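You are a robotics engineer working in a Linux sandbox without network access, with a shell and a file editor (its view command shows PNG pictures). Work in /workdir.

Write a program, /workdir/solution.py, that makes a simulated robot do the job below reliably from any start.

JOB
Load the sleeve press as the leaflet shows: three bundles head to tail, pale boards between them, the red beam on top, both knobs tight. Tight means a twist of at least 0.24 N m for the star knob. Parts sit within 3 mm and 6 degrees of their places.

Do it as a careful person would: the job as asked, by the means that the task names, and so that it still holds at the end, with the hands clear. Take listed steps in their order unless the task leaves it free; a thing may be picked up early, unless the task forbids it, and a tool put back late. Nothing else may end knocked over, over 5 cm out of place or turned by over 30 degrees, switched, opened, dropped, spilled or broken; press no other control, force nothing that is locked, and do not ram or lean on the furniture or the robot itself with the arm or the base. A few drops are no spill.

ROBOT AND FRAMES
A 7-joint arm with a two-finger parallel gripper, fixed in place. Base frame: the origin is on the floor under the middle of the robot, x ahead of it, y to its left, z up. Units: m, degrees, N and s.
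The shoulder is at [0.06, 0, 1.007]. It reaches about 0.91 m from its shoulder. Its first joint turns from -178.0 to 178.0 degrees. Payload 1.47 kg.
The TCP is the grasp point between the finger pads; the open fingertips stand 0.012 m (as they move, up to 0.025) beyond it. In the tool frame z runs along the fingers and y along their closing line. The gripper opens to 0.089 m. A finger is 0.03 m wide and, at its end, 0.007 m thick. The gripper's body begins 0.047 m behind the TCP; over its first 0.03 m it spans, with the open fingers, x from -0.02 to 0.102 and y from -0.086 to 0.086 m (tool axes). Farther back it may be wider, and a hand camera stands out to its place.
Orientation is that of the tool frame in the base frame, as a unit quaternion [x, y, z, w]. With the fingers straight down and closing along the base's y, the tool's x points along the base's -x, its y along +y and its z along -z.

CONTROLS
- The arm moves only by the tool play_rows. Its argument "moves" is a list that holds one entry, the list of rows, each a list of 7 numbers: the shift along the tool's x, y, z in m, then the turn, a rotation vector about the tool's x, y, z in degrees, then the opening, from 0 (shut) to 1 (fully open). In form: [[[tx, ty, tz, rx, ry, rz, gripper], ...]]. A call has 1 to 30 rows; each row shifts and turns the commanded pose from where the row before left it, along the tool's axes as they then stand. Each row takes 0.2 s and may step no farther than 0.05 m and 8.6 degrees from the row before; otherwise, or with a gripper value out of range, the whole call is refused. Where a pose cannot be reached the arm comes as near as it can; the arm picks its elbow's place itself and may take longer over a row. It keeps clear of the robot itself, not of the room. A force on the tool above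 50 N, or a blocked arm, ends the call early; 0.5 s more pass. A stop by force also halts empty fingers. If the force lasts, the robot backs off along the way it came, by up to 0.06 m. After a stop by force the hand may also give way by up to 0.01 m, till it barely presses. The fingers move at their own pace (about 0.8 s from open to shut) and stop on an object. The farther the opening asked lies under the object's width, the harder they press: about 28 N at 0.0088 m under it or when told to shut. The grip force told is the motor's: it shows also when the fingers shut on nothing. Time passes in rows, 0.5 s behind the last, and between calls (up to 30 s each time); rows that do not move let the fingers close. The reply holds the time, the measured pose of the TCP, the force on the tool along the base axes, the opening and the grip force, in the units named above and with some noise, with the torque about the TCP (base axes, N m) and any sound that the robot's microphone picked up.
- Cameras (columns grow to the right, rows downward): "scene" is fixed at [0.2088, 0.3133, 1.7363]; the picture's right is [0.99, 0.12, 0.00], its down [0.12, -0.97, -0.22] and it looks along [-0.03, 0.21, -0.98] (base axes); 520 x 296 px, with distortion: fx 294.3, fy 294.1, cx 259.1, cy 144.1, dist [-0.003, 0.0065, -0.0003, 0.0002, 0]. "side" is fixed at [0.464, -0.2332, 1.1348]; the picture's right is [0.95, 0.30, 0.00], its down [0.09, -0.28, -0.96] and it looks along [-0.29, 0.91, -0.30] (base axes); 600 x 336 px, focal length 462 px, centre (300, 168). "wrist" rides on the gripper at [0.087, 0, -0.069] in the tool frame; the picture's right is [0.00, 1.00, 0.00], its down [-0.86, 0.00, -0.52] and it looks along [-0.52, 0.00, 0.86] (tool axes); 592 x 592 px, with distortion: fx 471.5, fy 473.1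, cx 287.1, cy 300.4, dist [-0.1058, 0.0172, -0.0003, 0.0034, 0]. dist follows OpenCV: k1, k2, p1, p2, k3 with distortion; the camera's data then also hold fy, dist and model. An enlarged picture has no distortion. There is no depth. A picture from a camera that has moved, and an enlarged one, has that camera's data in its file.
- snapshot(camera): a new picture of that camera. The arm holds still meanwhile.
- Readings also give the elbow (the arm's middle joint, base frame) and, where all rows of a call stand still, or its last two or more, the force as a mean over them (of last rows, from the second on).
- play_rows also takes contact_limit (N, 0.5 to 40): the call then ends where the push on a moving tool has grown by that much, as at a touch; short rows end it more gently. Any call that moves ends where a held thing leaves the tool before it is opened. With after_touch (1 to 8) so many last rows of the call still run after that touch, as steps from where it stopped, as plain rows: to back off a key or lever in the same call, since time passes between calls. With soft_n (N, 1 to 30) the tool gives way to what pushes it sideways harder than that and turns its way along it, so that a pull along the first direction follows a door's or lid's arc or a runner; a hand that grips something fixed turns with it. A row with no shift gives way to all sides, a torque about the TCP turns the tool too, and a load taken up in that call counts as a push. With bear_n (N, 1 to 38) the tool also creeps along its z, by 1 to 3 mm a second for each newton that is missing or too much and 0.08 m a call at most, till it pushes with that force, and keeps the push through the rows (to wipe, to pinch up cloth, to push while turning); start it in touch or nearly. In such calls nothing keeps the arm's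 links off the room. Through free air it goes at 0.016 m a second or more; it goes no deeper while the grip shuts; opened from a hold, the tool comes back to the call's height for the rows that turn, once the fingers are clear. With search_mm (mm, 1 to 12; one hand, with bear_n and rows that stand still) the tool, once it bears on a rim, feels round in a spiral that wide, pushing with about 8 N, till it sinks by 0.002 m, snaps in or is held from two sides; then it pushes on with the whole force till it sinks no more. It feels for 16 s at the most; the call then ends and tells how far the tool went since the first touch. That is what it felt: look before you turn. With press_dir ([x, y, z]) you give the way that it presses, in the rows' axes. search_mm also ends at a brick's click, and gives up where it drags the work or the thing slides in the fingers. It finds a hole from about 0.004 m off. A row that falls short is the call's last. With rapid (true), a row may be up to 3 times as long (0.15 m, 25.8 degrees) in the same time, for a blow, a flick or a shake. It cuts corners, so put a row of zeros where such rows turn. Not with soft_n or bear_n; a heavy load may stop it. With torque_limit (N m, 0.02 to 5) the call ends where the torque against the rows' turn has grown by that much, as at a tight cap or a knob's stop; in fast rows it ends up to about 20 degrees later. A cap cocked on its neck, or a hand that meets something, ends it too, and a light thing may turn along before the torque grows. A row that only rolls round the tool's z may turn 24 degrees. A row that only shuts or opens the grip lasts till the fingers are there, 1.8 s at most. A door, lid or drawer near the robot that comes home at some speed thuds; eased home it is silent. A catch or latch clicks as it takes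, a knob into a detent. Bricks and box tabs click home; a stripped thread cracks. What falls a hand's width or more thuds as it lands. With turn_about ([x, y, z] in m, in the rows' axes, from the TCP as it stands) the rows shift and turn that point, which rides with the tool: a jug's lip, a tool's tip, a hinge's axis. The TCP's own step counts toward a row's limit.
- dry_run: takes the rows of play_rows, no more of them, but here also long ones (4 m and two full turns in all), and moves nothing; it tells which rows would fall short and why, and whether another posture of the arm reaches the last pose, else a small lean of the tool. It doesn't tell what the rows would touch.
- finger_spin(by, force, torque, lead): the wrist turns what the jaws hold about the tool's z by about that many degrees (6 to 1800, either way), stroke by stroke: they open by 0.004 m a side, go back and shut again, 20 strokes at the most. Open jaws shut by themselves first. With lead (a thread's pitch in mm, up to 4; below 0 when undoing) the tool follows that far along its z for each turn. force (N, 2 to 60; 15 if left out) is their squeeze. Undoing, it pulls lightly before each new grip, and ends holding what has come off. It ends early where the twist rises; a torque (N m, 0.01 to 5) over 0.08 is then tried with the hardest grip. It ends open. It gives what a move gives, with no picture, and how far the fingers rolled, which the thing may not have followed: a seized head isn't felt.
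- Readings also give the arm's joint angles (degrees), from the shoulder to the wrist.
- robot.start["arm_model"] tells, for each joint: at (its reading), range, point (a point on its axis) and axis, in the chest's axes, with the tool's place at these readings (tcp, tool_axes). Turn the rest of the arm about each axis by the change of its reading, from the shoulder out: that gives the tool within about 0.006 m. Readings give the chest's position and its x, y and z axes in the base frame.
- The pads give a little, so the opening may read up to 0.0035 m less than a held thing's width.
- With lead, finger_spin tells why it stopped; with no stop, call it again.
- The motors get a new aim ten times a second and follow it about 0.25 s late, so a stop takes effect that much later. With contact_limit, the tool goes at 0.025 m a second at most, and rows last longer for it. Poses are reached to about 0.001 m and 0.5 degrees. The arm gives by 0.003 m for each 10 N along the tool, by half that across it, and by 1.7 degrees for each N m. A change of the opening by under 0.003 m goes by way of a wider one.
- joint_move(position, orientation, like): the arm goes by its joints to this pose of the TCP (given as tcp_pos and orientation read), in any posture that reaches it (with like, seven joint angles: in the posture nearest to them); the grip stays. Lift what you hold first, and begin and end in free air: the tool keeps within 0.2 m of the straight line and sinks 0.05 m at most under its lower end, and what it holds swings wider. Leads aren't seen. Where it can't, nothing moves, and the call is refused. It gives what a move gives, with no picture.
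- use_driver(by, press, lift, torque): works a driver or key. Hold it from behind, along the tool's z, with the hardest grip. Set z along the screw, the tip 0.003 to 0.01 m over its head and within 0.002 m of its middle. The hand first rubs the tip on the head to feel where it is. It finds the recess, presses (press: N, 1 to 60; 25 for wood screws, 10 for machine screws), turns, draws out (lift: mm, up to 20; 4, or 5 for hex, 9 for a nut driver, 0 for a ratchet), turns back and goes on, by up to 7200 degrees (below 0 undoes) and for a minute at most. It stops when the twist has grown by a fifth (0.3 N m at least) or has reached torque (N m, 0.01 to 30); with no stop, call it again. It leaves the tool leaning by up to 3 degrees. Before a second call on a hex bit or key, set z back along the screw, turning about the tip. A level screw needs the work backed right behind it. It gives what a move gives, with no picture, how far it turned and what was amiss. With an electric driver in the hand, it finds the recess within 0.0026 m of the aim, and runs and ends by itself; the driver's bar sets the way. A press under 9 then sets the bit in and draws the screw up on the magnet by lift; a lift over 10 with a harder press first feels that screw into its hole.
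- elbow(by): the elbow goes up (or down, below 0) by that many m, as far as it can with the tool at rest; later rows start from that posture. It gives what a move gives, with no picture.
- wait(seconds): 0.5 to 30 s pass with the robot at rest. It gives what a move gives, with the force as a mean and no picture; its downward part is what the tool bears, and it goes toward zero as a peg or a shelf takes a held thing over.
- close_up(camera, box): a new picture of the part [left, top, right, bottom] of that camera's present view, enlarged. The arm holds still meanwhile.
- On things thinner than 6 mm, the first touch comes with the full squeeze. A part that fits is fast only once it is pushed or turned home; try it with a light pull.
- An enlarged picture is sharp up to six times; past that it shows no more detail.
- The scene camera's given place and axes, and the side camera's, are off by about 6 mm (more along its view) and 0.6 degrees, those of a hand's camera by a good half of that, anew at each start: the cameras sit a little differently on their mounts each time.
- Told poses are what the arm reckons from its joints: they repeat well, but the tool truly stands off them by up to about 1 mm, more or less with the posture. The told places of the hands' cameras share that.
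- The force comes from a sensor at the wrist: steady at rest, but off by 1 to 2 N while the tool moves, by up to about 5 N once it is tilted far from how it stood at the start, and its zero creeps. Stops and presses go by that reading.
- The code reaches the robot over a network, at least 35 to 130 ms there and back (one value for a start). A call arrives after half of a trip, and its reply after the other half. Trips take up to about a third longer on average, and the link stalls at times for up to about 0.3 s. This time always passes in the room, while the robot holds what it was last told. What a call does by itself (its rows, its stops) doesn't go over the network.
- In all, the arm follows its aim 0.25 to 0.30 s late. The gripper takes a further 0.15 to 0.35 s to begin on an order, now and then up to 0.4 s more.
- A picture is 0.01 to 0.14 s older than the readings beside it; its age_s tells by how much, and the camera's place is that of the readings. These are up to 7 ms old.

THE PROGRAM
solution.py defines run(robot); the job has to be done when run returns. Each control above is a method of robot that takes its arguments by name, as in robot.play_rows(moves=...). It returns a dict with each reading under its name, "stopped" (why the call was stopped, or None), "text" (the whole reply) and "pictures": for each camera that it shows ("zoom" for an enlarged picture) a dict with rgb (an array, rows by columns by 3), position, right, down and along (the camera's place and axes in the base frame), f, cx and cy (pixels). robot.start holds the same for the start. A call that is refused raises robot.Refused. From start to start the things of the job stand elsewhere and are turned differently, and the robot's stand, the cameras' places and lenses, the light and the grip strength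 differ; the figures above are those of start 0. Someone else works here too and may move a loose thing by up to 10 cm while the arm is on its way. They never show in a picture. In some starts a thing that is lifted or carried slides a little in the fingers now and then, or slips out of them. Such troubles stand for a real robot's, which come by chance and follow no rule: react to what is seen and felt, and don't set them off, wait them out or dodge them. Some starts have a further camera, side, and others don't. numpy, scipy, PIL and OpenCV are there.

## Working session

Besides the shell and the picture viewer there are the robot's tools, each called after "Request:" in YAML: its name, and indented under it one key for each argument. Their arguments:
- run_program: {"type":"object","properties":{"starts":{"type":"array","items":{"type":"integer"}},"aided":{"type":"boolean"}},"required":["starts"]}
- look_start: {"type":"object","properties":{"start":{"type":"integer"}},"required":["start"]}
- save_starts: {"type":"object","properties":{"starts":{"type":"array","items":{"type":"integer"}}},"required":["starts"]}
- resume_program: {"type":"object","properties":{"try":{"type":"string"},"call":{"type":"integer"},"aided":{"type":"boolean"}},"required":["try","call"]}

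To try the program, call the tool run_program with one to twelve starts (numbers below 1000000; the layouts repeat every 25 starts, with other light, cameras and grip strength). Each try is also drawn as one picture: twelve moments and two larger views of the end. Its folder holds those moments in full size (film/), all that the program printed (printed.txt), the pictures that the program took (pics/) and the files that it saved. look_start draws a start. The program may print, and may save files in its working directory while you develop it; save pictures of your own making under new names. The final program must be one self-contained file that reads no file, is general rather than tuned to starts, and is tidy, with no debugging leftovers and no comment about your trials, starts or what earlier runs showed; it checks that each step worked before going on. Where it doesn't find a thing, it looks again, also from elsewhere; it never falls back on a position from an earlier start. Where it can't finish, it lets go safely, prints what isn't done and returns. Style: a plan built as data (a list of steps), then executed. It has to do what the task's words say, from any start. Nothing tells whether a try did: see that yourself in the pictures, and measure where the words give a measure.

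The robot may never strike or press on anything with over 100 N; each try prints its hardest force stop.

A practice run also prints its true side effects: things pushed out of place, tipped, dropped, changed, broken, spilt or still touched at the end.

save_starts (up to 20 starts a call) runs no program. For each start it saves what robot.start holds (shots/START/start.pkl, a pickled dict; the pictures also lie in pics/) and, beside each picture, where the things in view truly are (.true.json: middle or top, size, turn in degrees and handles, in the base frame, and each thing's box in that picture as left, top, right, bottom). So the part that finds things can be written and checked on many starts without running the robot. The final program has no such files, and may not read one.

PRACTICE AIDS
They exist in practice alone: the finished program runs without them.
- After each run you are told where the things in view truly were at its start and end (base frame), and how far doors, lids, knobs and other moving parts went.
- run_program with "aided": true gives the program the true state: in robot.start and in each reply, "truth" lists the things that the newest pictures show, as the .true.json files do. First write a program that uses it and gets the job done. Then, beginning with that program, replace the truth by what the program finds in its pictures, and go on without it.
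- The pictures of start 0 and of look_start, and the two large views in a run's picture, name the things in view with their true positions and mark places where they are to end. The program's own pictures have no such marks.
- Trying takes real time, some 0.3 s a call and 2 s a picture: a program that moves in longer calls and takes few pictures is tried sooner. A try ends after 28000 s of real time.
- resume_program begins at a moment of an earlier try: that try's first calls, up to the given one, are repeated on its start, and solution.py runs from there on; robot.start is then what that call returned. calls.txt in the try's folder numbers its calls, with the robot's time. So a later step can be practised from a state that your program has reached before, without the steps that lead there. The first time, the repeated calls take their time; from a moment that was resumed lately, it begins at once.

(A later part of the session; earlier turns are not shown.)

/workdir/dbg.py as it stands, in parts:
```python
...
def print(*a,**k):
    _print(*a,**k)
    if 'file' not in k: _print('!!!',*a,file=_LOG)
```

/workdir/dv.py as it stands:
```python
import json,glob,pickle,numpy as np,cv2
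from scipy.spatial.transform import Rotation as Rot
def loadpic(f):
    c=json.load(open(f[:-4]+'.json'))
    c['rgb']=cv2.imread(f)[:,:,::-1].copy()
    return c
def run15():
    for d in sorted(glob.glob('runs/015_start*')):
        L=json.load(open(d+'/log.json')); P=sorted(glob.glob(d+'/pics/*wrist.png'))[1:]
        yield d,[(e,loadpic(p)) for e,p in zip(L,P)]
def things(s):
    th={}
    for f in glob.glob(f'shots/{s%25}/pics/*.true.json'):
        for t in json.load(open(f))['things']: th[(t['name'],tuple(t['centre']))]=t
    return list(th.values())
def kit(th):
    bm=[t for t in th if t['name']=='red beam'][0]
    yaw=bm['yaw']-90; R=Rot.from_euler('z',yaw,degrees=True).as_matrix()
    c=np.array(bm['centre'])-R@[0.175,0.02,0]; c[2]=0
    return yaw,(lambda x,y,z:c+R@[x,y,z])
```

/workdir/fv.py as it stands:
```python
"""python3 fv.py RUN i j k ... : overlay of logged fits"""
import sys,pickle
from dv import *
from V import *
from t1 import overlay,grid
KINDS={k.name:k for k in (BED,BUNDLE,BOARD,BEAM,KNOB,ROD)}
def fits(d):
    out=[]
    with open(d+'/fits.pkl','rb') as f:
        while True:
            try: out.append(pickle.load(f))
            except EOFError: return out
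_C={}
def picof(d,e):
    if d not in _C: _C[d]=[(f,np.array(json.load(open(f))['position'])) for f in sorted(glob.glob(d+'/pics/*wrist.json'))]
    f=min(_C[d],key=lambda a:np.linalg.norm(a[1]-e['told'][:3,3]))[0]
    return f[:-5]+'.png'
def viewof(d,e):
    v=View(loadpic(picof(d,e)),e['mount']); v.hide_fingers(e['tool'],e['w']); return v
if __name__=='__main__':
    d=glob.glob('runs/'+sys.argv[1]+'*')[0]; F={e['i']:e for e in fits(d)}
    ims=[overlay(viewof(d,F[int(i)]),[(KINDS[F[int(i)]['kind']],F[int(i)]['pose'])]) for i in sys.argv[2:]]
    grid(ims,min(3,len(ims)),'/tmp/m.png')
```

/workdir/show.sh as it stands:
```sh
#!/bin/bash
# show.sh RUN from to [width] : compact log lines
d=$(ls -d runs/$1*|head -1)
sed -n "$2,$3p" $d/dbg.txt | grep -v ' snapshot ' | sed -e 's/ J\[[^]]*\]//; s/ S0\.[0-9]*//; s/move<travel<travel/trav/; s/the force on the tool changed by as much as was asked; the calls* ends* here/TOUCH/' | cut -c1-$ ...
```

Request:
run_program:
  starts: [1001,1002,1003,1005,1007,1009,1010,1011,1012,1013,1014,1021]

```text
start 1001: the program ran to its end; ended at 704 s after 266 calls; force stops 0; side effects: none; picture: runs/026_start1001/film.png
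truly, at the start (base frame, m): yellow strapped bundle middle [0.437, 0.51, 0.762], turned -87.0 degrees; pale pressing board middle [0.605, 0.582, 0.767], turned 0.0 degrees; yellow strapped bundle middle [0.437, 0.32, 0.762], turned -92.0 degrees; pale pressing board middle [0.605, 0.497, 0.767], turned 0.0 degrees; yellow strapped bundle middle [0.437, 0.13, 0.762], turned -86.0 degrees; red beam middle [0.605, 0.145, 0.77], turned 0.0 degrees; star knob middle [0.548, 0.043, 0.762], turned -24.0 degrees; star knob middle [0.651, 0.048, 0.762], turned -136.0 degrees
truly, at the end (base frame, m): yellow strapped bundle middle [0.586, 0.32, 0.778], turned -90.0 degrees; pale pressing board middle [0.586, 0.32, 0.823], turned 90.0 degrees; yellow strapped bundle middle [0.585, 0.32, 0.808], turned 90.0 degrees; pale pressing board middle [0.585, 0.32, 0.793], turned 90.0 degrees; yellow strapped bundle middle [0.586, 0.321, 0.838], turned -90.0 degrees; red beam middle [0.585, 0.321, 0.857], turned 90.0 degrees; star knob middle [0.585, 0.226, 0.875], turned 52.0 degrees; star knob middle [0.585, 0.414, 0.875], turned -16.0 degrees; iron press bed middle [0.585, 0.32, 0.816], turned -90.0 degrees; press kit board middle [0.555, 0.32, 0.751], turned -90.0 degrees; press leaflet middle [0.911, 0.267, 0.873], turned -95.0 degrees
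The press is loaded and both knobs are tight.

start 1002: the program ran to its end; ended at 724 s after 252 calls; force stops 0; side effects: none; picture: runs/026_start1002/film.png
truly, at the start (base frame, m): yellow strapped bundle middle [0.387, 0.51, 0.762], turned -87.0 degrees; pale pressing board middle [0.555, 0.582, 0.767], turned 0.0 degrees; yellow strapped bundle middle [0.417, 0.33, 0.762], turned -110.0 degrees; pale pressing board middle [0.555, 0.497, 0.767], turned 0.0 degrees; yellow strapped bundle middle [0.387, 0.13, 0.762], turned -86.0 degrees; red beam middle [0.555, 0.145, 0.77], turned 0.0 degrees; star knob middle [0.505, 0.06, 0.762], turned -90.0 degrees; star knob middle [0.579, 0.055, 0.762], turned -57.0 degrees
truly, at the end (base frame, m): yellow strapped bundle middle [0.536, 0.32, 0.778], turned -90.0 degrees; pale pressing board middle [0.535, 0.321, 0.823], turned 90.0 degrees; yellow strapped bundle middle [0.535, 0.32, 0.808], turned 90.0 degrees; pale pressing board middle [0.535, 0.321, 0.793], turned 90.0 degrees; yellow strapped bundle middle [0.536, 0.321, 0.838], turned -90.0 degrees; red beam middle [0.536, 0.32, 0.856], turned 90.0 degrees; star knob middle [0.535, 0.414, 0.875], turned 29.0 degrees; star knob middle [0.535, 0.226, 0.875], turned 26.0 degrees; iron press bed middle [0.535, 0.32, 0.816], turned -90.0 degrees; press kit board middle [0.505, 0.32, 0.751], turned -90.0 degrees; press leaflet middle [0.849, 0.273, 0.873], turned -98.0 degrees
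The press is loaded and both knobs are tight.

start 1003: the program ran to its end; ended at 711 s after 264 calls; force stops 0; side effects: none; picture: runs/026_start1003/film.png
truly, at the start (base frame, m): yellow strapped bundle middle [-0.016, 0.564, 0.762], turned -42.0 degrees; pale pressing board middle [0.052, 0.733, 0.767], turned 45.0 degrees; yellow strapped bundle middle [0.14, 0.441, 0.762], turned -80.0 degrees; pale pressing board middle [0.112, 0.673, 0.767], turned 45.0 degrees; yellow strapped bundle middle [0.252, 0.295, 0.762], turned -41.0 degrees; red beam middle [0.361, 0.424, 0.77], turned 45.0 degrees; star knob middle [0.409, 0.332, 0.762], turned -103.0 degrees; star knob middle [0.445, 0.389, 0.762], turned -45.0 degrees; iron press bed middle [0.223, 0.534, 0.816], turned -45.0 degrees; press kit board middle [0.202, 0.513, 0.751], turned -45.0 degrees
truly, at the end (base frame, m): yellow strapped bundle middle [0.223, 0.535, 0.778], turned -45.0 degrees; pale pressing board middle [0.222, 0.535, 0.823], turned 135.0 degrees; yellow strapped bundle middle [0.222, 0.534, 0.808], turned 135.0 degrees; pale pressing board middle [0.223, 0.534, 0.793], turned 135.0 degrees; yellow strapped bundle middle [0.223, 0.535, 0.838], turned -45.0 degrees; red beam middle [0.223, 0.534, 0.857], turned 135.0 degrees; star knob middle [0.289, 0.467, 0.875], turned -17.0 degrees; star knob middle [0.156, 0.6, 0.875], turned 81.0 degrees; iron press bed middle [0.223, 0.534, 0.816], turned -45.0 degrees; press kit board middle [0.201, 0.513, 0.751], turned -45.0 degrees; press leaflet middle [0.484, 0.716, 0.873], turned -43.0 degrees
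The press is loaded and both knobs are tight.

start 1005: the program ran to its end; ended at 758 s after 308 calls; force stops 0; side effects: none; picture: runs/026_start1005/film.png
truly, at the start (base frame, m): yellow strapped bundle middle [0.09, 0.528, 0.762], turned -42.0 degrees; pale pressing board middle [0.158, 0.698, 0.767], turned 45.0 degrees; yellow strapped bundle middle [0.228, 0.416, 0.762], turned -71.0 degrees; pale pressing board middle [0.218, 0.638, 0.767], turned 45.0 degrees; yellow strapped bundle middle [0.359, 0.26, 0.762], turned -41.0 degrees; red beam middle [0.467, 0.389, 0.77], turned 45.0 degrees; star knob middle [0.491, 0.293, 0.762], turned -45.0 degrees; star knob middle [0.552, 0.354, 0.762], turned -45.0 degrees; press kit board middle [0.308, 0.477, 0.751], turned -45.0 degrees; iron press bed middle [0.329, 0.499, 0.816], turned -45.0 degrees
truly, at the end (base frame, m): yellow strapped bundle middle [0.329, 0.499, 0.808], turned 135.0 degrees; pale pressing board middle [0.329, 0.5, 0.823], turned 135.0 degrees; yellow strapped bundle middle [0.33, 0.499, 0.778], turned -45.0 degrees; pale pressing board middle [0.329, 0.5, 0.793], turned 135.0 degrees; yellow strapped bundle middle [0.329, 0.5, 0.838], turned -45.0 degrees; red beam middle [0.329, 0.499, 0.856], turned 135.0 degrees; star knob middle [0.395, 0.432, 0.875], turned 41.0 degrees; star knob middle [0.263, 0.565, 0.875], turned 59.0 degrees; iron press bed middle [0.329, 0.499, 0.816], turned -45.0 degrees; press kit board middle [0.308, 0.477, 0.751], turned -45.0 degrees; press leaflet middle [0.604, 0.613, 0.873], turned -49.0 degrees
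lay the first bundle, wide end to the right: the part slipped out of the fingers
lay the first board: the part slipped out of the fingers
lay the first board: the part slipped out of the fingers
The press is loaded and both knobs are tight.

start 1007: the program ran to its end; ended at 743 s after 306 calls; force stops 0; side effects: none; picture: runs/026_start1007/film.png
truly, at the start (base frame, m): yellow strapped bundle middle [0.125, 0.634, 0.762], turned -42.0 degrees; pale pressing board middle [0.193, 0.804, 0.767], turned 45.0 degrees; yellow strapped bundle middle [0.286, 0.492, 0.762], turned -158.0 degrees; pale pressing board middle [0.253, 0.744, 0.767], turned 45.0 degrees; yellow strapped bundle middle [0.394, 0.366, 0.762], turned -41.0 degrees; red beam middle [0.502, 0.495, 0.77], turned 45.0 degrees; star knob middle [0.527, 0.4, 0.762], turned -45.0 degrees; star knob middle [0.587, 0.46, 0.762], turned -45.0 degrees; press kit board middle [0.343, 0.583, 0.751], turned -45.0 degrees; iron press bed middle [0.364, 0.605, 0.816], turned -45.0 degrees
truly, at the end (base frame, m): yellow strapped bundle middle [0.365, 0.605, 0.778], turned -45.0 degrees; pale pressing board middle [0.365, 0.605, 0.823], turned 135.0 degrees; yellow strapped bundle middle [0.364, 0.604, 0.808], turned 135.0 degrees; pale pressing board middle [0.365, 0.605, 0.793], turned 135.0 degrees; yellow strapped bundle middle [0.364, 0.606, 0.838], turned -45.0 degrees; red beam middle [0.364, 0.606, 0.856], turned 135.0 degrees; star knob middle [0.431, 0.538, 0.875], turned 22.0 degrees; star knob middle [0.298, 0.671, 0.875], turned 73.0 degrees; iron press bed middle [0.364, 0.605, 0.816], turned -45.0 degrees; press kit board middle [0.343, 0.583, 0.751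], turned -45.0 degrees; press leaflet middle [0.645, 0.79, 0.873], turned -45.0 degrees
lay the first bundle, wide end to the right: the bundle isn't seen where it was
lay the red beam: the part slipped out of the fingers
The press is loaded and both knobs are tight.

start 1009: the program ran to its end; ended at 698 s after 257 calls; force stops 0; side effects: none; picture: runs/026_start1009/film.png
truly, at the start (base frame, m): yellow strapped bundle middle [0.125, 0.564, 0.762], turned -42.0 degrees; pale pressing board middle [0.193, 0.733, 0.767], turned 45.0 degrees; yellow strapped bundle middle [0.274, 0.445, 0.762], turned -53.0 degrees; pale pressing board middle [0.253, 0.673, 0.767], turned 45.0 degrees; yellow strapped bundle middle [0.394, 0.295, 0.762], turned -41.0 degrees; red beam middle [0.502, 0.424, 0.77], turned 45.0 degrees; star knob middle [0.52, 0.347, 0.762], turned -144.0 degrees; star knob middle [0.587, 0.389, 0.762], turned -45.0 degrees; press kit board middle [0.343, 0.513, 0.751], turned -45.0 degrees; iron press bed middle [0.364, 0.534, 0.816], turned -45.0 degrees
truly, at the end (base frame, m): yellow strapped bundle middle [0.365, 0.535, 0.778], turned -45.0 degrees; pale pressing board middle [0.364, 0.535, 0.823], turned 135.0 degrees; yellow strapped bundle middle [0.365, 0.535, 0.808], turned 135.0 degrees; pale pressing board middle [0.365, 0.535, 0.793], turned 135.0 degrees; yellow strapped bundle middle [0.365, 0.536, 0.838], turned -45.0 degrees; red beam middle [0.365, 0.534, 0.856], turned 135.0 degrees; star knob middle [0.298, 0.6, 0.875], turned -10.0 degrees; star knob middle [0.431, 0.467, 0.875], turned 23.0 degrees; iron press bed middle [0.364, 0.534, 0.816], turned -45.0 degrees; press kit board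 middle [0.343, 0.513, 0.751], turned -45.0 degrees; press leaflet middle [0.473, 0.812, 0.873], turned -47.0 degrees
The press is loaded and both knobs are tight.

start 1010: the program ran to its end; ended at 802 s after 305 calls; force stops 0; side effects: none; picture: runs/026_start1010/film.png
truly, at the start (base frame, m): yellow strapped bundle middle [0.09, 0.528, 0.762], turned -42.0 degrees; pale pressing board middle [0.158, 0.698, 0.767], turned 45.0 degrees; yellow strapped bundle middle [0.224, 0.394, 0.762], turned -47.0 degrees; pale pressing board middle [0.218, 0.638, 0.767], turned 45.0 degrees; yellow strapped bundle middle [0.359, 0.26, 0.762], turned -41.0 degrees; red beam middle [0.467, 0.389, 0.77], turned 45.0 degrees; star knob middle [0.491, 0.293, 0.762], turned -45.0 degrees; star knob middle [0.552, 0.354, 0.762], turned -45.0 degrees; iron press bed middle [0.329, 0.499, 0.816], turned -45.0 degrees; press kit board middle [0.308, 0.477, 0.751], turned -45.0 degrees
truly, at the end (base frame, m): yellow strapped bundle middle [0.329, 0.499, 0.778], turned -45.0 degrees; pale pressing board middle [0.329, 0.499, 0.823], turned 135.0 degrees; yellow strapped bundle middle [0.329, 0.499, 0.808], turned 135.0 degrees; pale pressing board middle [0.329, 0.499, 0.793], turned 135.0 degrees; yellow strapped bundle middle [0.328, 0.5, 0.838], turned -46.0 degrees; red beam middle [0.328, 0.499, 0.856], turned 135.0 degrees; star knob middle [0.395, 0.432, 0.875], turned 18.0 degrees; star knob middle [0.262, 0.565, 0.875], turned 56.0 degrees; iron press bed middle [0.328, 0.499, 0.816], turned -45.0 degrees; press kit board middle [0.307, 0.477, 0.751], turned -45.0 degrees; press leaflet middle [0.456, 0.769, 0.873], turned -44.0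 degrees
set a knob on the right rod: the part slipped out of the fingers
The press is loaded and both knobs are tight.

start 1011: the program ran to its end; ended at 697 s after 257 calls; force stops 0; side effects: none; picture: runs/026_start1011/film.png
truly, at the start (base frame, m): yellow strapped bundle middle [-0.016, 0.564, 0.762], turned -42.0 degrees; pale pressing board middle [0.052, 0.733, 0.767], turned 45.0 degrees; yellow strapped bundle middle [0.118, 0.429, 0.762], turned -47.0 degrees; pale pressing board middle [0.112, 0.673, 0.767], turned 45.0 degrees; yellow strapped bundle middle [0.252, 0.295, 0.762], turned -41.0 degrees; red beam middle [0.361, 0.424, 0.77], turned 45.0 degrees; star knob middle [0.385, 0.329, 0.762], turned -45.0 degrees; star knob middle [0.445, 0.389, 0.762], turned -45.0 degrees; iron press bed middle [0.223, 0.534, 0.816], turned -45.0 degrees; press kit board middle [0.202, 0.513, 0.751], turned -45.0 degrees
truly, at the end (base frame, m): yellow strapped bundle middle [0.223, 0.534, 0.778], turned -45.0 degrees; pale pressing board middle [0.223, 0.535, 0.823], turned 135.0 degrees; yellow strapped bundle middle [0.223, 0.535, 0.808], turned 135.0 degrees; pale pressing board middle [0.223, 0.534, 0.793], turned 135.0 degrees; yellow strapped bundle middle [0.222, 0.535, 0.838], turned -45.0 degrees; red beam middle [0.222, 0.534, 0.857], turned 135.0 degrees; star knob middle [0.289, 0.467, 0.875], turned 29.0 degrees; star knob middle [0.156, 0.6, 0.875], turned 84.0 degrees; iron press bed middle [0.223, 0.534, 0.816], turned -45.0 degrees; press kit board middle [0.202, 0.513, 0.751], turned -45.0 degrees; press leaflet middle [0.521, 0.685, 0.873], turned -52.0 degrees
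The press is loaded and both knobs are tight.

start 1012: the program ran to its end; ended at 752 s after 287 calls; force stops 0; side effects: none; picture: runs/026_start1012/film.png
truly, at the start (base frame, m): yellow strapped bundle middle [0.054, 0.564, 0.762], turned -42.0 degrees; pale pressing board middle [0.122, 0.733, 0.767], turned 45.0 degrees; yellow strapped bundle middle [0.202, 0.416, 0.762], turned 10.0 degrees; pale pressing board middle [0.182, 0.673, 0.767], turned 45.0 degrees; yellow strapped bundle middle [0.323, 0.295, 0.762], turned -41.0 degrees; red beam middle [0.431, 0.424, 0.77], turned 45.0 degrees; star knob middle [0.44, 0.322, 0.762], turned 111.0 degrees; star knob middle [0.497, 0.4, 0.762], turned -111.0 degrees; iron press bed middle [0.293, 0.534, 0.816], turned -45.0 degrees; press kit board middle [0.272, 0.513, 0.751], turned -45.0 degrees
truly, at the end (base frame, m): yellow strapped bundle middle [0.294, 0.534, 0.778], turned -45.0 degrees; pale pressing board middle [0.294, 0.535, 0.823], turned 135.0 degrees; yellow strapped bundle middle [0.293, 0.535, 0.808], turned 135.0 degrees; pale pressing board middle [0.293, 0.535, 0.793], turned 135.0 degrees; yellow strapped bundle middle [0.293, 0.535, 0.838], turned -46.0 degrees; red beam middle [0.294, 0.535, 0.856], turned 135.0 degrees; star knob middle [0.36, 0.467, 0.875], turned -167.0 degrees; star knob middle [0.227, 0.601, 0.875], turned -1.0 degrees; iron press bed middle [0.293, 0.534, 0.816], turned -45.0 degrees; press kit board middle [0.272, 0.513, 0.751], turned -45.0 degrees; press leaflet middle [0.392, 0.827, 0.873], turned -41.0 degrees
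lay the red beam: the part slipped out of the fingers
The press is loaded and both knobs are tight.

start 1013: the program ran to its end; ended at 691 s after 268 calls; force stops 0; side effects: none; picture: runs/026_start1013/film.png
truly, at the start (base frame, m): yellow strapped bundle middle [0.019, 0.599, 0.762], turned -42.0 degrees; pale pressing board middle [0.087, 0.769, 0.767], turned 45.0 degrees; yellow strapped bundle middle [0.153, 0.465, 0.762], turned -47.0 degrees; pale pressing board middle [0.147, 0.709, 0.767], turned 45.0 degrees; yellow strapped bundle middle [0.288, 0.33, 0.762], turned -41.0 degrees; red beam middle [0.396, 0.46, 0.77], turned 45.0 degrees; star knob middle [0.435, 0.37, 0.762], turned -118.0 degrees; star knob middle [0.481, 0.424, 0.762], turned -45.0 degrees; iron press bed middle [0.258, 0.569, 0.816], turned -45.0 degrees; press kit board middle [0.237, 0.548, 0.751], turned -45.0 degrees; press leaflet middle [0.533, 0.709, 0.873], turned -39.0 degrees
truly, at the end (base frame, m): yellow strapped bundle middle [0.259, 0.569, 0.778], turned -45.0 degrees; pale pressing board middle [0.258, 0.57, 0.823], turned 135.0 degrees; yellow strapped bundle middle [0.258, 0.57, 0.808], turned 135.0 degrees; pale pressing board middle [0.259, 0.569, 0.793], turned 135.0 degrees; yellow strapped bundle middle [0.258, 0.57, 0.838], turned -46.0 degrees; red beam middle [0.258, 0.57, 0.856], turned 135.0 degrees; star knob middle [0.324, 0.503, 0.875], turned -35.0 degrees; star knob middle [0.192, 0.636, 0.875], turned 62.0 degrees; iron press bed middle [0.258, 0.569, 0.816], turned -45.0 degrees; press kit board middle [0.237, 0.548, 0.751], turned -45.0 degrees; press leaflet middle [0.533, 0.709, 0.873], turned -39.0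 degrees
The press is loaded and both knobs are tight.

start 1014: the program ran to its end; ended at 793 s after 303 calls; force stops 0; side effects: none; picture: runs/026_start1014/film.png
truly, at the start (base frame, m): yellow strapped bundle middle [0.387, 0.46, 0.762], turned -87.0 degrees; pale pressing board middle [0.555, 0.532, 0.767], turned 0.0 degrees; yellow strapped bundle middle [0.387, 0.27, 0.762], turned -92.0 degrees; pale pressing board middle [0.555, 0.447, 0.767], turned 0.0 degrees; yellow strapped bundle middle [0.387, 0.08, 0.762], turned -86.0 degrees; red beam middle [0.555, 0.095, 0.77], turned 0.0 degrees; star knob middle [0.505, 0.01, 0.762], turned -90.0 degrees; star knob middle [0.59, 0.01, 0.762], turned -90.0 degrees; press kit board middle [0.505, 0.27, 0.751], turned -90.0 degrees; iron press bed middle [0.535, 0.27, 0.816], turned -90.0 degrees
truly, at the end (base frame, m): yellow strapped bundle middle [0.535, 0.271, 0.778], turned -90.0 degrees; pale pressing board middle [0.535, 0.27, 0.823], turned 90.0 degrees; yellow strapped bundle middle [0.534, 0.271, 0.808], turned 90.0 degrees; pale pressing board middle [0.535, 0.27, 0.793], turned 90.0 degrees; yellow strapped bundle middle [0.536, 0.271, 0.838], turned -90.0 degrees; red beam middle [0.536, 0.271, 0.856], turned 90.0 degrees; star knob middle [0.535, 0.176, 0.875], turned -12.0 degrees; star knob middle [0.535, 0.364, 0.875], turned 17.0 degrees; iron press bed middle [0.535, 0.27, 0.816], turned -90.0 degrees; press kit board middle [0.505, 0.27, 0.751], turned -90.0 degrees; press leaflet middle [0.852, 0.344, 0.873], turned -87.0 degrees
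lay the first board: the part slipped out of the fingers
lay the first board: the part slipped out of the fingers
The press is loaded and both knobs are tight.

start 1021: the program ran to its end; ended at 709 s after 270 calls; force stops 0; side effects: none; picture: runs/026_start1021/film.png
truly, at the start (base frame, m): yellow strapped bundle middle [0.161, 0.599, 0.762], turned -42.0 degrees; pale pressing board middle [0.228, 0.769, 0.767], turned 45.0 degrees; yellow strapped bundle middle [0.295, 0.465, 0.762], turned -47.0 degrees; pale pressing board middle [0.289, 0.709, 0.767], turned 45.0 degrees; yellow strapped bundle middle [0.429, 0.33, 0.762], turned -41.0 degrees; red beam middle [0.537, 0.46, 0.77], turned 45.0 degrees; star knob middle [0.562, 0.364, 0.762], turned -45.0 degrees; star knob middle [0.622, 0.424, 0.762], turned -45.0 degrees
truly, at the end (base frame, m): yellow strapped bundle middle [0.4, 0.569, 0.778], turned -45.0 degrees; pale pressing board middle [0.401, 0.569, 0.823], turned 135.0 degrees; yellow strapped bundle middle [0.4, 0.569, 0.808], turned 135.0 degrees; pale pressing board middle [0.4, 0.57, 0.793], turned 135.0 degrees; yellow strapped bundle middle [0.398, 0.572, 0.838], turned -45.0 degrees; red beam middle [0.4, 0.57, 0.856], turned 135.0 degrees; star knob middle [0.466, 0.503, 0.875], turned 15.0 degrees; star knob middle [0.333, 0.636, 0.875], turned 74.0 degrees; iron press bed middle [0.399, 0.569, 0.816], turned -45.0 degrees; press kit board middle [0.378, 0.548, 0.751], turned -45.0 degrees; press leaflet middle [0.625, 0.769, 0.873], turned -34.0 degrees
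The press is loaded and both knobs are tight.
```

```bash
cd /workdir; python3 sm.py 026 | grep -v '^ short' | cut -c1-200; for d in runs/026*; do grep 'left the tool' $d/dbg.txt | sed -e 's/ J\[[^]]*\]//; s/ S0\.[0-9]*//' | cut -c1-150 | sed "s#^#$(basename $d) #"; grep -A8 'left the tool' $d/dbg.txt | grep list_parts | cut -c1-330; done
```

```text
## runs/026_start1001
 placed (-0.0,0.7,20.2|0.1) (-0.1,-0.7,29.8|-0.2) (-0.1,0.1,49.7|179.5) (0.3,0.1,60.2|0.1) (-0.9,0.8,79.6|0.4) (-1.0,0.5,94.3|-179.9)
 spins L1060 L754 R1060 R754 R262:A L214:A R0:A L1:A
 knob z 117.2 117.1 117.2 116.9 115.9 117.0 | unwinds 2 | settles 36 | min match 0.72
## runs/026_start1002
 placed (0.0,0.3,20.5|0.2) (-0.5,-0.5,30.0|-0.3) (-0.3,0.4,50.2|180.0) (-0.4,-0.2,60.6|0.1) (-0.4,0.1,80.2|-0.2) (-0.5,0.7,94.8|179.8)
 spins L1060 L754 R1060 R754 R262:A L254:A R163:A L1:A
 knob z 117.7 117.1 117.0 116.2 115.9 116.9 | unwinds 2 | settles 30 | min match 0.52
## runs/026_start1003
 placed (-0.8,1.0,21.1|0.0) (0.5,0.2,30.8|179.6) (-0.0,0.6,49.9|180.0) (-0.8,0.2,61.1|179.7) (-0.5,1.2,79.4|0.1) (-0.2,0.8,94.7|179.8)
 spins L1080 L734 R1050 R764 R296:A L289:A R1:A L1:A
 knob z 117.7 117.7 117.0 116.1 116.4 117.2 | unwinds 2 | settles 34 | min match 0.65
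## runs/026_start1005
 placed (0.1,0.0,21.2|-0.1) (-0.6,0.3,30.8|-179.8) (-0.3,0.5,49.7|180.0) (-0.5,0.1,60.9|179.8) (-0.1,0.7,79.6|0.1) (-0.0,0.8,93.9|-180.0)
 spins L1060 L754 R1060 R754 R265:A L255:A R1:A L21:A
 knob z 117.1 117.6 116.8 116.6 117.0 116.7 | unwinds 3 | settles 30 | min match 0.11
 line 49 !!! lay the first bundle, wide end to the right: the part slipped out of the fingers
 line 111 !!! lay the first board: the part slipped out of the fingers
 line 137 !!! lay the first board: the part slipped out of the fingers
## runs/026_start1007
 placed (-0.1,0.1,20.7|-0.3) (0.7,0.6,30.4|179.7) (0.2,0.0,49.4|-179.6) (0.7,0.7,60.6|179.9) (-0.1,0.5,79.5|-0.1) (-0.6,1.2,94.0|-179.9)
 spins L1070 L744 R1070 R744 R271:A L210:A R0:A L1:A
 knob z 117.1 117.0 116.7 117.1 115.9 116.4 | unwinds 0 | settles 44 | min match 0.04
 line 39 !!! lay the first bundle, wide end to the right: the bundle isn't seen where it was
 line 317 !!! lay the red beam: the part slipped out of the fingers
## runs/026_start1009
 placed (-0.5,0.9,21.3|-0.1) (-0.4,0.7,30.9|-180.0) (0.0,0.8,50.1|-179.9) (-0.5,-0.0,61.5|179.9) (-0.1,0.9,79.9|0.0) (0.2,0.8,95.0|-179.8)
 spins L1060 L754 R1060 R754 R263:A L265:A R1:A L1:A
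 knob z 117.7 117.3 116.7 117.6 117.1 115.7 | unwinds 0 | settles 29 | min match 0.5
## runs/026_start1010
 placed (-0.1,0.0,20.5|-0.3) (-0.1,0.1,30.6|-180.0) (-0.3,0.7,49.9|-179.5) (0.0,0.4,60.8|-179.9) (-0.5,-0.2,79.6|-0.4) (0.1,0.3,94.6|-179.9)
 spins L1060 L754 R1090 R544 R180 R263:A L237:A R162:A L0:A
 knob z 117.2 117.9 116.7 117.0 116.6 116.1 | unwinds 2 | settles 47 | min match 0.52
 line 395 !!! set a knob on the right rod: the part slipped out of the fingers
## runs/026_start1011
 placed (0.0,0.1,20.4|0.1) (0.3,0.5,30.4|-179.9) (-0.6,0.6,49.8|-179.8) (-0.1,0.5,60.4|179.8) (-0.9,0.6,79.8|-0.1) (-0.8,-0.1,94.3|179.9)
 spins L1080 L734 R1050 R764 R279:A L215:A R0:A L1:A
 knob z 117.6 117.6 116.6 117.0 116.7 116.5 | unwinds 1 | settles 29 | min match 0.63
## runs/026_start1012
 placed (-0.2,0.0,21.4|0.0) (-1.1,-0.1,30.3|179.9) (-0.6,0.4,49.9|179.9) (-0.7,0.1,60.8|-179.8) (-0.6,0.0,80.6|-0.4) (-1.1,1.2,95.6|-179.9)
 spins L1070 L744 R1060 R754 R263:A L222:A R234:A L1:A
 knob z 117.7 117.3 117.3 116.7 117.4 116.7 | unwinds 1 | settles 34 | min match 0.38
 line 275 !!! lay the red beam: the part slipped out of the fingers
## runs/026_start1013
 placed (-0.0,0.2,21.3|-0.3) (0.5,-0.0,31.0|-179.9) (-0.4,0.4,49.9|-179.9) (-0.2,0.0,61.5|179.8) (-0.7,0.5,79.7|-0.3) (-0.7,0.4,94.1|-179.9)
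 spins L1070 L744 R1060 R754 R263:A L237:A R1:A L28:A
 knob z 116.1 116.8 116.8 115.8 115.2 116.3 | unwinds 1 | settles 34 | min match 0.04
## runs/026_start1014
 placed (-0.5,-0.0,20.1|0.2) (0.2,-0.5,30.3|-0.0) (-0.5,-0.3,49.8|-179.7) (-0.1,-0.5,60.6|-0.2) (-0.7,0.5,79.9|0.1) (-0.3,0.9,94.6|179.7)
 spins L1080 L734 R1050 R764 R263:A L237:A R0:A L0:A
 knob z 118.1 117.6 117.4 116.8 117.4 117.3 | unwinds 1 | settles 37 | min match 0.62
 line 87 !!! lay the first board: the part slipped out of the fingers
 line 112 !!! lay the first board: the part slipped out of the fingers
## runs/026_start1021
 placed (0.4,-0.1,20.4|-0.1) (0.2,0.6,30.4|-179.9) (-1.2,0.4,50.0|179.8) (0.1,0.0,60.8|-179.9) (-1.5,0.6,80.0|-0.4) (-0.4,1.0,94.9|-179.9)
 spins L1060 L754 R1070 R744 R264:A L214:A R0:A L1:A
 knob z 117.5 117.8 117.0 117.8 116.4 116.1 | unwinds 0 | settles 39 | min match 0.1
026_start1005   34 t62 move<travel<travel 10  [-75.7 -63.6 156.3 | h-179.1 t12.9] w0.0 F[3.1, -1.9, 0.4] heard: thud / stopped in row 7: the held thing left the too
026_start1005   72 t118 move<rise_to<travel 8  [-177.8 40.3 158.7 | h90.0 t20.7] w0.0 F[0.2, 0.1, 0.4] stopped in row 8: the held thing left the tool; the commanded
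026_start1005   90 t148 move<rise_to<travel 8  [-178.0 53.4 132.7 | h91.3 t25.5] w0.0 F[0.3, 0.9, 1.6] stopped in row 7: the held thing left the tool; the commanded
> list_parts bundle[-164.0 -129.1 4.0 | 4.2 p0.0 r0.0] board[-176.4 20.1 4.0 | 90.0 p0.0 r0.0] board[-261.0 20.4 4.0 | 90.0 p0.0 r0.0] bundle[189.6 -149.0 4.0 | 4.0 p0.0 r0.0] beam[174.7 19.6 10.0 | 89.9 p0.0 r0.0] bundle[-12.4 -129.3 4.0 | -25.6 p0.0 r0.0] knob[259.7 -30.5 5.0 | 57.2 p0.0 r0.0] knob[259.3 54.2 5.0 | 57.4 p0.0 r
> list_parts bundle[-164.2 -129.0 4.0 | 4.2 p0.0 r0.0] board[-176.9 34.8 4.0 | 91.8 p0.0 r0.0] bundle[190.3 -148.8 4.0 | 3.9 p0.0 r0.0] beam[175.5 19.7 10.0 | 89.9 p0.0 r0.0] board[-261.2 20.6 4.0 | 90.1 p0.0 r0.0] knob[260.5 -30.3 5.0 | 56.9 p0.0 r0.0] knob[259.9 54.3 5.0 | 57.0 p0.0 r0.0]
026_start1007   198 t269 move<rise_to<travel 8  [174.6 52.4 157.5 | h90.0 t7.9] w0.0 F[-0.4, 0.0, -0.4] heard: thud / stopped in row 8: the held thing left the tool
> list_parts beam[174.6 23.7 10.0 | 89.9 p0.0 r0.0] knob[260.1 55.7 5.0 | 58.0 p0.0 r0.0] knob[260.4 -29.4 5.0 | 57.4 p0.0 r0.0]
026_start1010   243 t464 move<rise_to<travel 9  [260.2 -28.9 128.2 | h73.1 t0.5] w0.0 F[0.7, 0.1, 2.3] stopped in row 7: the held thing left the tool; the commanded
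026_start1012   167 t239 move<rise_to<travel 8  [176.2 50.6 44.2 | h89.5 t8.4] w0.0 F[-0.1, 0.2, 2.3] stopped in row 2: the held thing left the tool; the commanded 
> list_parts beam[176.8 20.8 10.0 | 88.8 p0.0 r0.0] knob[252.8 -45.7 5.0 | 58.7 p0.0 r0.0] knob[238.8 49.5 5.0 | 43.8 p0.0 r0.0]
026_start1014   56 t98 move<rise_to<travel 8  [-177.6 40.6 150.3 | h90.0 t20.3] w0.0 F[-0.1, 0.5, 0.9] stopped in row 8: the held thing left the tool; the commanded
026_start1014   73 t131 move<rise_to<travel 8  [-177.9 48.4 157.3 | h90.1 t19.9] w0.0 F[0.3, 0.1, 0.0] heard: thud / stopped in row 8: the held thing left the tool;
> list_parts board[-177.2 27.5 4.0 | -89.7 p0.0 r0.0] board[-261.5 20.0 4.0 | -90.0 p0.0 r0.0] bundle[190.1 -148.4 4.0 | 3.9 p0.0 r0.0] beam[175.4 19.9 10.0 | 90.0 p0.0 r0.0] bundle[0.2 -148.1 4.0 | -2.0 p0.0 r0.0] knob[260.0 54.9 5.0 | 109.7 p0.0 r0.0] knob[260.3 -30.0 5.0 | 109.0 p0.0 r0.0]
```

```bash
cd /workdir && a=$(grep -n 'third bundle' runs/026_start1021/dbg.txt | head -1 | cut -d: -f1); ./show.sh 026_start1021 $((a+12)) $((a+48)) 150; for d in runs/026*; do python3 - $d <<'E'
import sys,re
L=open(sys.argv[1]+'/dbg.txt').read().split('\n'); out=[]
for i,l in enumerate(L):
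    if l.startswith('> follow') and L[i+1].startswith('====='):
        h=[x for x in L[:i] if x.startswith('> measure_held')][-1]
        f=lambda s:[float(v) for v in re.search(r'\[(\S+) (\S+) (\S+) \|',s).groups()]
        a,b=f(h),f(l); out.append('%5.1f,%4.1f>%4.1f,%4.1f'%(a[0],a[1],b[0],b[1]))
print(sys.argv[1][-4:],*out)
E
done
```

```text
    fit#36 follow bundle [189.9 -148.3 5.1 | 4.0 p-0.3 r-0.0] 0.74/0.88
> follow bundle [190.7 -148.3 4.0 | 4.0 p0.0 r0.0] off 0.5
  128 t191 grip<pick<fetch 2  [194.5 -147.8 13.3 | h-176.3 t13.1] w45.5 F[-0.2, 0.1, 0.2] 
  129 t193 move<pick<fetch 5  [194.2 -147.5 25.0 | h-176.3 t13.1] w45.5 F[-0.1, -0.1, -0.5] 
  130 t195 move<rise_to<travel 8  [194.2 -147.6 156.8 | h-176.3 t13.1] w45.5 F[-0.2, 0.0, -0.4] 
  131 t198 trav 10  [3.6 0.3 155.2 | h180.0 t12.9] w45.5 F[-0.3, 0.0, -0.9] 
    fit#37 measure_held bundle [-0.5 -1.0 146.3 | -0.1 p-1.1 r-0.1] 0.56/0.88
> measure_held bundle [-0.5 -1.0 146.3 | -0.1 p-1.1 r-0.1] in hand [ 2.  -1.3  9.6]
  133 t199 move<settle<line_up 3  [3.8 1.4 99.5 | h179.9 t13.9] w45.5 F[-0.2, -0.1, -0.6] 
  134 t200 move<settle<line_up 2  [4.1 1.8 100.3 | h-179.9 t13.9] w45.5 F[-0.2, -0.2, -0.6] 
  135 t201 move<settle<line_up 2  [3.9 1.6 101.2 | h-179.9 t13.9] w45.5 F[0.0, -0.3, -0.6] 
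    fit#38 measure_held bundle [-0.4 0.4 92.0 | -0.0 p-0.8 r-0.1] 0.56/1.00
> measure_held bundle [-0.4 0.4 92.0 | -0.0 p-0.8 r-0.1] in hand [ 2.  -1.2 10. ]
  137 t202 move<settle<line_up 2  [4.7 0.8 101.1 | h-180.0 t14.6] w45.5 F[-0.4, 0.1, -0.4] 
  138 t203 move<settle<line_up 2  [4.7 0.8 101.0 | h-180.0 t14.6] w45.5 F[-0.2, 0.1, -0.6] 
  139 t204 move<settle<line_up 2  [4.2 1.6 100.6 | h-180.0 t14.6] w45.5 F[-0.4, 0.1, -0.5] 
    fit#39 measure_held bundle [-0.1 0.3 91.8 | 0.0 p0.0 r0.1] 0.56/1.00
> measure_held bundle [-0.1 0.3 91.8 | 0.0 p0.0 r0.1] in hand [ 1.9 -1.3  9.7]
  141 t206 feel<lower 5 {'contact_limit': 4} [4.0 2.1 89.8 | h179.9 t14.1] w45.5 F[-0.7, 0.0, 0.7] stopped in row 5: TOUCH
> lower short 0.9 [-0.2 0.8 80.9 | -0.1 p-0.5 r0.1]
    fit#40 measure_held bundle [-1.1 0.6 81.7 | 0.1 p-0.1 r0.1] 0.56/0.64
> measure_held bundle [-2.0 0.6 81.8 | -0.5 p-4.6 r0.1] in hand [ 3.8 -1.6  9.3]
  143 t208 move<seat<stack_up 2  [4.3 1.8 92.8 | h179.9 t14.2] w45.5 F[-0.2, -0.2, -0.3] 
  144 t209 move<settle<seat 2  [7.6 3.0 92.9 | h-179.5 t18.4] w45.5 F[0.8, 0.0, 2.6] 
  145 t210 move<settle<seat 2  [6.2 1.4 90.8 | h-179.5 t18.9] w45.5 F[0.3, 0.0, 3.6] 
  146 t211 move<settle<seat 2  [6.1 1.2 90.8 | h-179.6 t19.0] w45.5 F[0.0, -0.3, 3.9] 
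  147 t212 move<settle<seat 2  [6.0 1.2 90.8 | h-179.6 t19.0] w45.5 F[0.1, -0.2, 3.9] 
  148 t213 move<settle<seat 2  [5.9 1.3 90.8 | h-179.6 t19.0] w45.5 F[-0.6, 0.4, 3.7] 
  149 t214 feel<lower 3 {'contact_limit': 4} [6.0 1.2 90.9 | h-179.6 t18.8] w45.5 F[-0.5, -0.3, 1.0] stopped in row 3: TOUCH
> lower short 3.4 [-0.7 -0.4 83.4 | -0.0 p0.1 r0.1]
    fit#41 measure_held bundle [0.3 -0.4 81.3 | 0.3 p-0.8 r0.1] 0.57/0.61
1001   0.1, 0.7>-0.0, 0.7   0.1,-0.0>-0.1,-0.7  -0.1, 0.3>-0.1, 0.1   0.2, 0.0> 0.3, 0.1  -0.7,-0.4>-0.9, 0.8  -0.7, 0.3>-1.0, 0.5
1002   0.1, 0.5> 0.0, 0.3  -0.3,-0.4>-0.5,-0.5  -0.4, 0.4>-0.3, 0.4  -0.4, 0.2>-0.4,-0.2  -0.6, 0.3>-0.4, 0.1  -0.2, 0.5>-0.5, 0.7
1003  -0.3, 0.8>-0.8, 1.0   0.7, 0.4> 0.5, 0.2  -0.1, 0.1>-0.0, 0.6  -0.6, 0.2>-0.8, 0.2  -0.4,-0.1>-0.5, 1.2  -0.1, 0.7>-0.2, 0.8
1005   0.6,-0.0> 0.1, 0.0  -0.7, 0.4>-0.6, 0.3  -0.3, 0.2>-0.3, 0.5  -0.3, 0.1>-0.5, 0.1  -0.1, 0.2>-0.1, 0.7   0.1, 0.7>-0.0, 0.8
1007  -0.0, 0.5>-0.1, 0.1   0.5, 0.7> 0.7, 0.6  -0.1, 0.2> 0.2, 0.0   0.7, 0.4> 0.7, 0.7   0.4,-0.2>-0.1, 0.5  -0.3, 0.7>-0.6, 1.2
1009  -0.1, 0.8>-0.5, 0.9  -0.3, 0.5>-0.4, 0.7   0.1, 0.6> 0.0, 0.8  -0.5,-0.1>-0.5,-0.0  -0.9, 0.3>-0.1, 0.9   0.5, 0.7> 0.2, 0.8
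1010   0.1, 0.4>-0.1, 0.0  -0.2, 0.1>-0.1, 0.1  -0.1, 0.5>-0.3, 0.7   0.2, 0.2> 0.0, 0.4   0.1, 0.3>-0.5,-0.2   0.6,-0.1> 0.1, 0.3
1011  -0.0,-0.1> 0.0, 0.1   0.4, 0.5> 0.3, 0.5  -0.5, 0.6>-0.6, 0.6  -0.1, 0.6>-0.1, 0.5   0.0, 0.7>-0.9, 0.6  -0.6, 0.1>-0.8,-0.1
1012   0.0, 0.3>-0.2, 0.0  -0.7, 0.1>-1.1,-0.1  -0.4, 0.3>-0.6, 0.4  -0.6, 0.2>-0.7, 0.1  -0.6, 0.4>-0.6, 0.0  -0.6, 0.8>-1.1, 1.2
1013   0.1, 0.1>-0.0, 0.2   0.4,-0.0> 0.5,-0.0  -0.3, 0.5>-0.4, 0.4  -0.5,-0.3>-0.2, 0.0  -0.3, 0.8>-0.7, 0.5  -0.3, 0.6>-0.7, 0.4
1014  -0.7,-0.5>-0.5,-0.0   0.3,-0.4> 0.2,-0.5  -0.3,-0.3>-0.5,-0.3   0.0,-0.2>-0.1,-0.5  -0.1, 0.2>-0.7, 0.5  -0.1, 0.8>-0.3, 0.9
1021   0.7,-0.4> 0.4,-0.1   0.1, 0.7> 0.2, 0.6  -0.8, 0.1>-1.2, 0.4   0.1, 0.3> 0.1, 0.0   7.0, 2.4>-1.5, 0.6   0.1, 0.8>-0.4, 1.0
```

```bash
cd /workdir && a=$(grep -n 'third bundle' runs/026_start1021/dbg.txt | head -1 | cut -d: -f1); ./show.sh 026_start1021 $((a+48)) $((a+70)) 150; grep -h 'fit#' runs/026*/dbg.txt runs/025*/dbg.txt | awk -F/ '$NF<0.7' | cut -c1-110; python3 fv.py 026_start1021 39 40 41
```

```text
    fit#41 measure_held bundle [0.3 -0.4 81.3 | 0.3 p-0.8 r0.1] 0.57/0.61
> measure_held bundle [-3.5 -2.0 89.1 | 1.4 p6.7 r0.3] in hand [ 8.4 -3.2  4.8]
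  151 t216 move<seat<stack_up 2  [6.0 1.2 93.0 | h-179.6 t19.0] w45.5 F[0.1, -0.1, -0.6] 
  152 t217 move<settle<seat 3  [7.5 3.8 89.4 | h179.2 t12.6] w45.1 F[-2.6, -0.2, 5.2] 
  153 t218 move<settle<seat 2  [8.4 3.7 89.1 | h178.9 t12.0] w45.1 F[-2.5, 0.4, 8.5] 
  154 t219 move<settle<seat 2  [9.2 3.8 88.9 | h178.9 t12.0] w45.1 F[-1.8, 1.4, 11.9] 
  155 t220 move<settle<seat 2  [9.5 3.8 88.7 | h178.9 t12.0] w45.1 F[-1.5, 1.8, 14.0] 
  156 t221 move<settle<seat 2  [9.6 3.8 88.6 | h178.8 t12.0] w45.1 F[-1.2, 0.4, 17.9] 
  157 t222 feel<lower 3 {'contact_limit': 4} [9.8 3.8 89.1 | h178.8 t11.9] w45.1 F[-1.3, -1.0, 2.7] stopped in row 2: TOUCH
> lower short 6.1 [0.5 0.8 86.1 | -0.1 p-0.3 r0.4]
    fit#42 measure_held bundle [-1.7 0.0 91.1 | 0.0 p0.7 r0.4] 0.54/0.43
> measure_held bundle [7.0 2.4 80.6 | -0.3 p-1.8 r0.4] in hand [ 0.9 -1.5  9. ]
  159 t224 move<seat<stack_up 2  [10.0 3.7 90.6 | h178.8 t12.0] w45.1 F[-0.2, 0.1, -0.4] 
  160 t225 move<settle<seat 2  [3.1 1.9 91.5 | h179.3 t13.8] w45.1 F[-0.7, 0.2, 1.3] 
  161 t226 move<settle<seat 2  [3.3 1.9 91.4 | h179.3 t13.7] w45.1 F[-0.8, 0.4, 1.2] 
  162 t227 move<settle<seat 2  [3.6 1.9 91.3 | h178.8 t13.6] w45.1 F[0.0, -0.1, 0.4] 
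  163 t228 move<settle<seat 2  [2.8 1.2 91.6 | h178.8 t13.6] w45.1 F[-0.1, -0.2, 0.2] 
  164 t229 feel<lower 3 {'contact_limit': 4} [2.1 1.7 89.5 | h178.9 t13.3] w45.1 F[-0.4, 0.2, 1.0] stopped in row 3: TOUCH
> lower short 1.0 [-0.8 0.3 81.0 | -0.2 p-0.4 r0.3]
  165 t231 grip<let_go<stack_up 2  [2.2 1.6 89.4 | h178.9 t13.3] w59.9 F[-0.4, 0.0, 0.0] 
  166 t232 move<let_go<stack_up 5  [2.3 1.8 119.5 | h178.9 t13.3] w59.9 F[-0.3, 0.1, 0.0] 
  167 t233 move<rise_to<stack_up 3  [1.6 1.5 157.0 | h178.9 t13.3] w59.9 F[-0.3, 0.0, -0.1] 
    fit#15 measure_held board [-1.1 0.0 30.2 | -0.2 p-0.1 r-0.1] 0.45/0.69
    fit#58 measure_held knob [94.6 -0.2 158.0 | 115.6 p2.1 r0.1] 0.57/0.52
    fit#6 measure_held bundle [0.4 -2.2 148.4 | -0.0 p0.1 r0.2] 0.56/0.65
    fit#25 follow board [-0.6 0.3 30.8 | -179.8 p0.1 r-0.1] 0.84/0.69
    fit#29 measure_held bundle [-1.2 -0.0 144.6 | 179.9 p-0.3 r-0.1] 0.73/0.11
    fit#59 measure_held knob [-93.5 -0.9 145.8 | 85.5 p0.6 r-0.1] 0.57/0.55
    fit#60 measure_held knob [-93.2 -0.8 135.1 | 85.3 p-0.3 r-0.1] 0.56/0.62
    fit#67 measure_held knob [94.1 -1.2 135.2 | 81.9 p0.9 r-0.2] 0.56/0.55
    fit#4 follow bundle [-190.3 -145.6 7.8 | 0.1 p-0.5 r0.0] 1.00/0.05
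    fit#8 measure_held bundle [3.1 -0.2 143.4 | 0.1 p-0.4 r-0.0] 0.58/0.04
    fit#11 measure_held bundle [0.2 0.2 32.3 | -0.3 p1.3 r-0.0] 0.55/0.68
    fit#21 measure_held board [0.5 0.7 30.4 | 179.8 p0.2 r0.1] 0.43/0.69
    fit#69 measure_held knob [94.3 -0.5 135.7 | 72.0 p0.8 r0.2] 0.58/0.48
    fit#53 measure_held knob [-92.9 -0.9 146.1 | 100.4 p-1.0 r0.2] 0.54/0.50
    fit#6 measure_held bundle [0.2 -0.5 148.7 | -0.1 p-0.7 r0.1] 0.55/0.59
    fit#18 measure_held board [1.0 0.6 30.4 | -180.0 p0.2 r-0.1] 0.42/0.66
    fit#19 measure_held board [-0.2 0.1 30.4 | -180.0 p0.2 r-0.1] 0.42/0.69
    fit#56 measure_held knob [-93.5 -0.2 136.2 | 86.2 p0.4 r-0.5] 0.57/0.52
    fit#66 measure_held knob [94.5 -0.5 135.6 | 68.2 p2.2 r0.1] 0.57/0.52
    fit#6 measure_held bundle [0.6 0.1 147.5 | -0.0 p-0.2 r0.0] 0.57/0.63
    fit#58 measure_held knob [94.4 -0.3 160.2 | 79.5 p0.2 r0.2] 0.56/0.68
    fit#59 measure_held knob [93.6 -1.0 134.4 | 78.8 p-0.4 r0.2] 0.54/0.67
    fit#7 measure_held bundle [3.6 0.3 28.9 | -0.0 p0.3 r-0.0] 0.60/0.38
    fit#17 measure_held board [-0.7 0.1 30.3 | 179.9 p0.1 r0.0] 0.45/0.66
    fit#65 measure_held knob [94.5 0.1 160.2 | 73.7 p1.6 r0.0] 0.57/0.68
    fit#4 follow bundle [-188.4 -151.9 3.7 | 0.7 p0.0 r-0.0] 1.00/0.04
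    fit#16 measure_held board [0.4 -0.0 30.8 | -179.9 p0.4 r-0.1] 0.44/0.66
    fit#62 measure_held knob [95.3 -1.5 135.8 | 106.1 p-1.1 r0.1] 0.53/0.61
    fit#63 measure_held knob [93.3 -0.6 135.5 | 106.5 p-1.5 r0.1] 0.51/0.59
    fit#6 measure_held bundle [-0.5 -1.7 149.4 | -0.0 p-0.5 r0.1] 0.56/0.64
    fit#7 measure_held bundle [0.0 -0.2 31.9 | 0.2 p0.5 r0.0] 0.55/0.66
    fit#22 measure_held board [-1.0 1.3 30.4 | 0.1 p-0.2 r-0.1] 0.42/0.62
    fit#57 follow beam [-0.3 0.9 94.6 | 179.7 p-0.3 r0.1] 0.88/0.68
    fit#4 follow bundle [-189.0 -145.2 1.5 | 3.0 p0.0 r0.0] 1.00/0.14
    fit#7 measure_held bundle [0.4 -1.6 144.6 | -0.8 p2.7 r-0.0] 0.56/0.10
    fit#40 measure_held bundle [-1.1 0.6 81.7 | 0.1 p-0.1 r0.1] 0.56/0.64
    fit#41 measure_held bundle [0.3 -0.4 81.3 | 0.3 p-0.8 r0.1] 0.57/0.61
    fit#42 measure_held bundle [-1.7 0.0 91.1 | 0.0 p0.7 r0.4] 0.54/0.43
    fit#54 measure_held knob [-94.3 -0.9 146.2 | 83.7 p0.8 r0.1] 0.53/0.43
    fit#63 measure_held knob [93.9 -0.3 136.6 | 66.5 p4.0 r-0.0] 0.58/0.52
    fit#40 measure_held bundle [-0.8 0.8 80.6 | 0.2 p-0.4 r0.0] 0.58/0.68
    fit#62 measure_held knob [95.2 -1.8 159.7 | 134.9 p1.3 r0.1] 0.56/0.63
    fit#54 follow knob [262.3 66.9 5.0 | 58.4 p0.0 r0.0] 0.74/0.00
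    fit#61 measure_held knob [95.0 -1.0 158.5 | 80.3 p0.0 r-0.3] 0.57/0.50
    fit#20 measure_held bundle [-2.5 1.3 145.7 | -179.9 p-0.1 r-0.0] 0.76/0.58
    fit#35 measure_held bundle [4.2 -0.1 87.6 | 0.2 p-0.8 r0.1] 0.60/0.06
    fit#38 measure_held bundle [-0.7 0.3 81.3 | -0.1 p-0.6 r-0.0] 0.55/0.66
```

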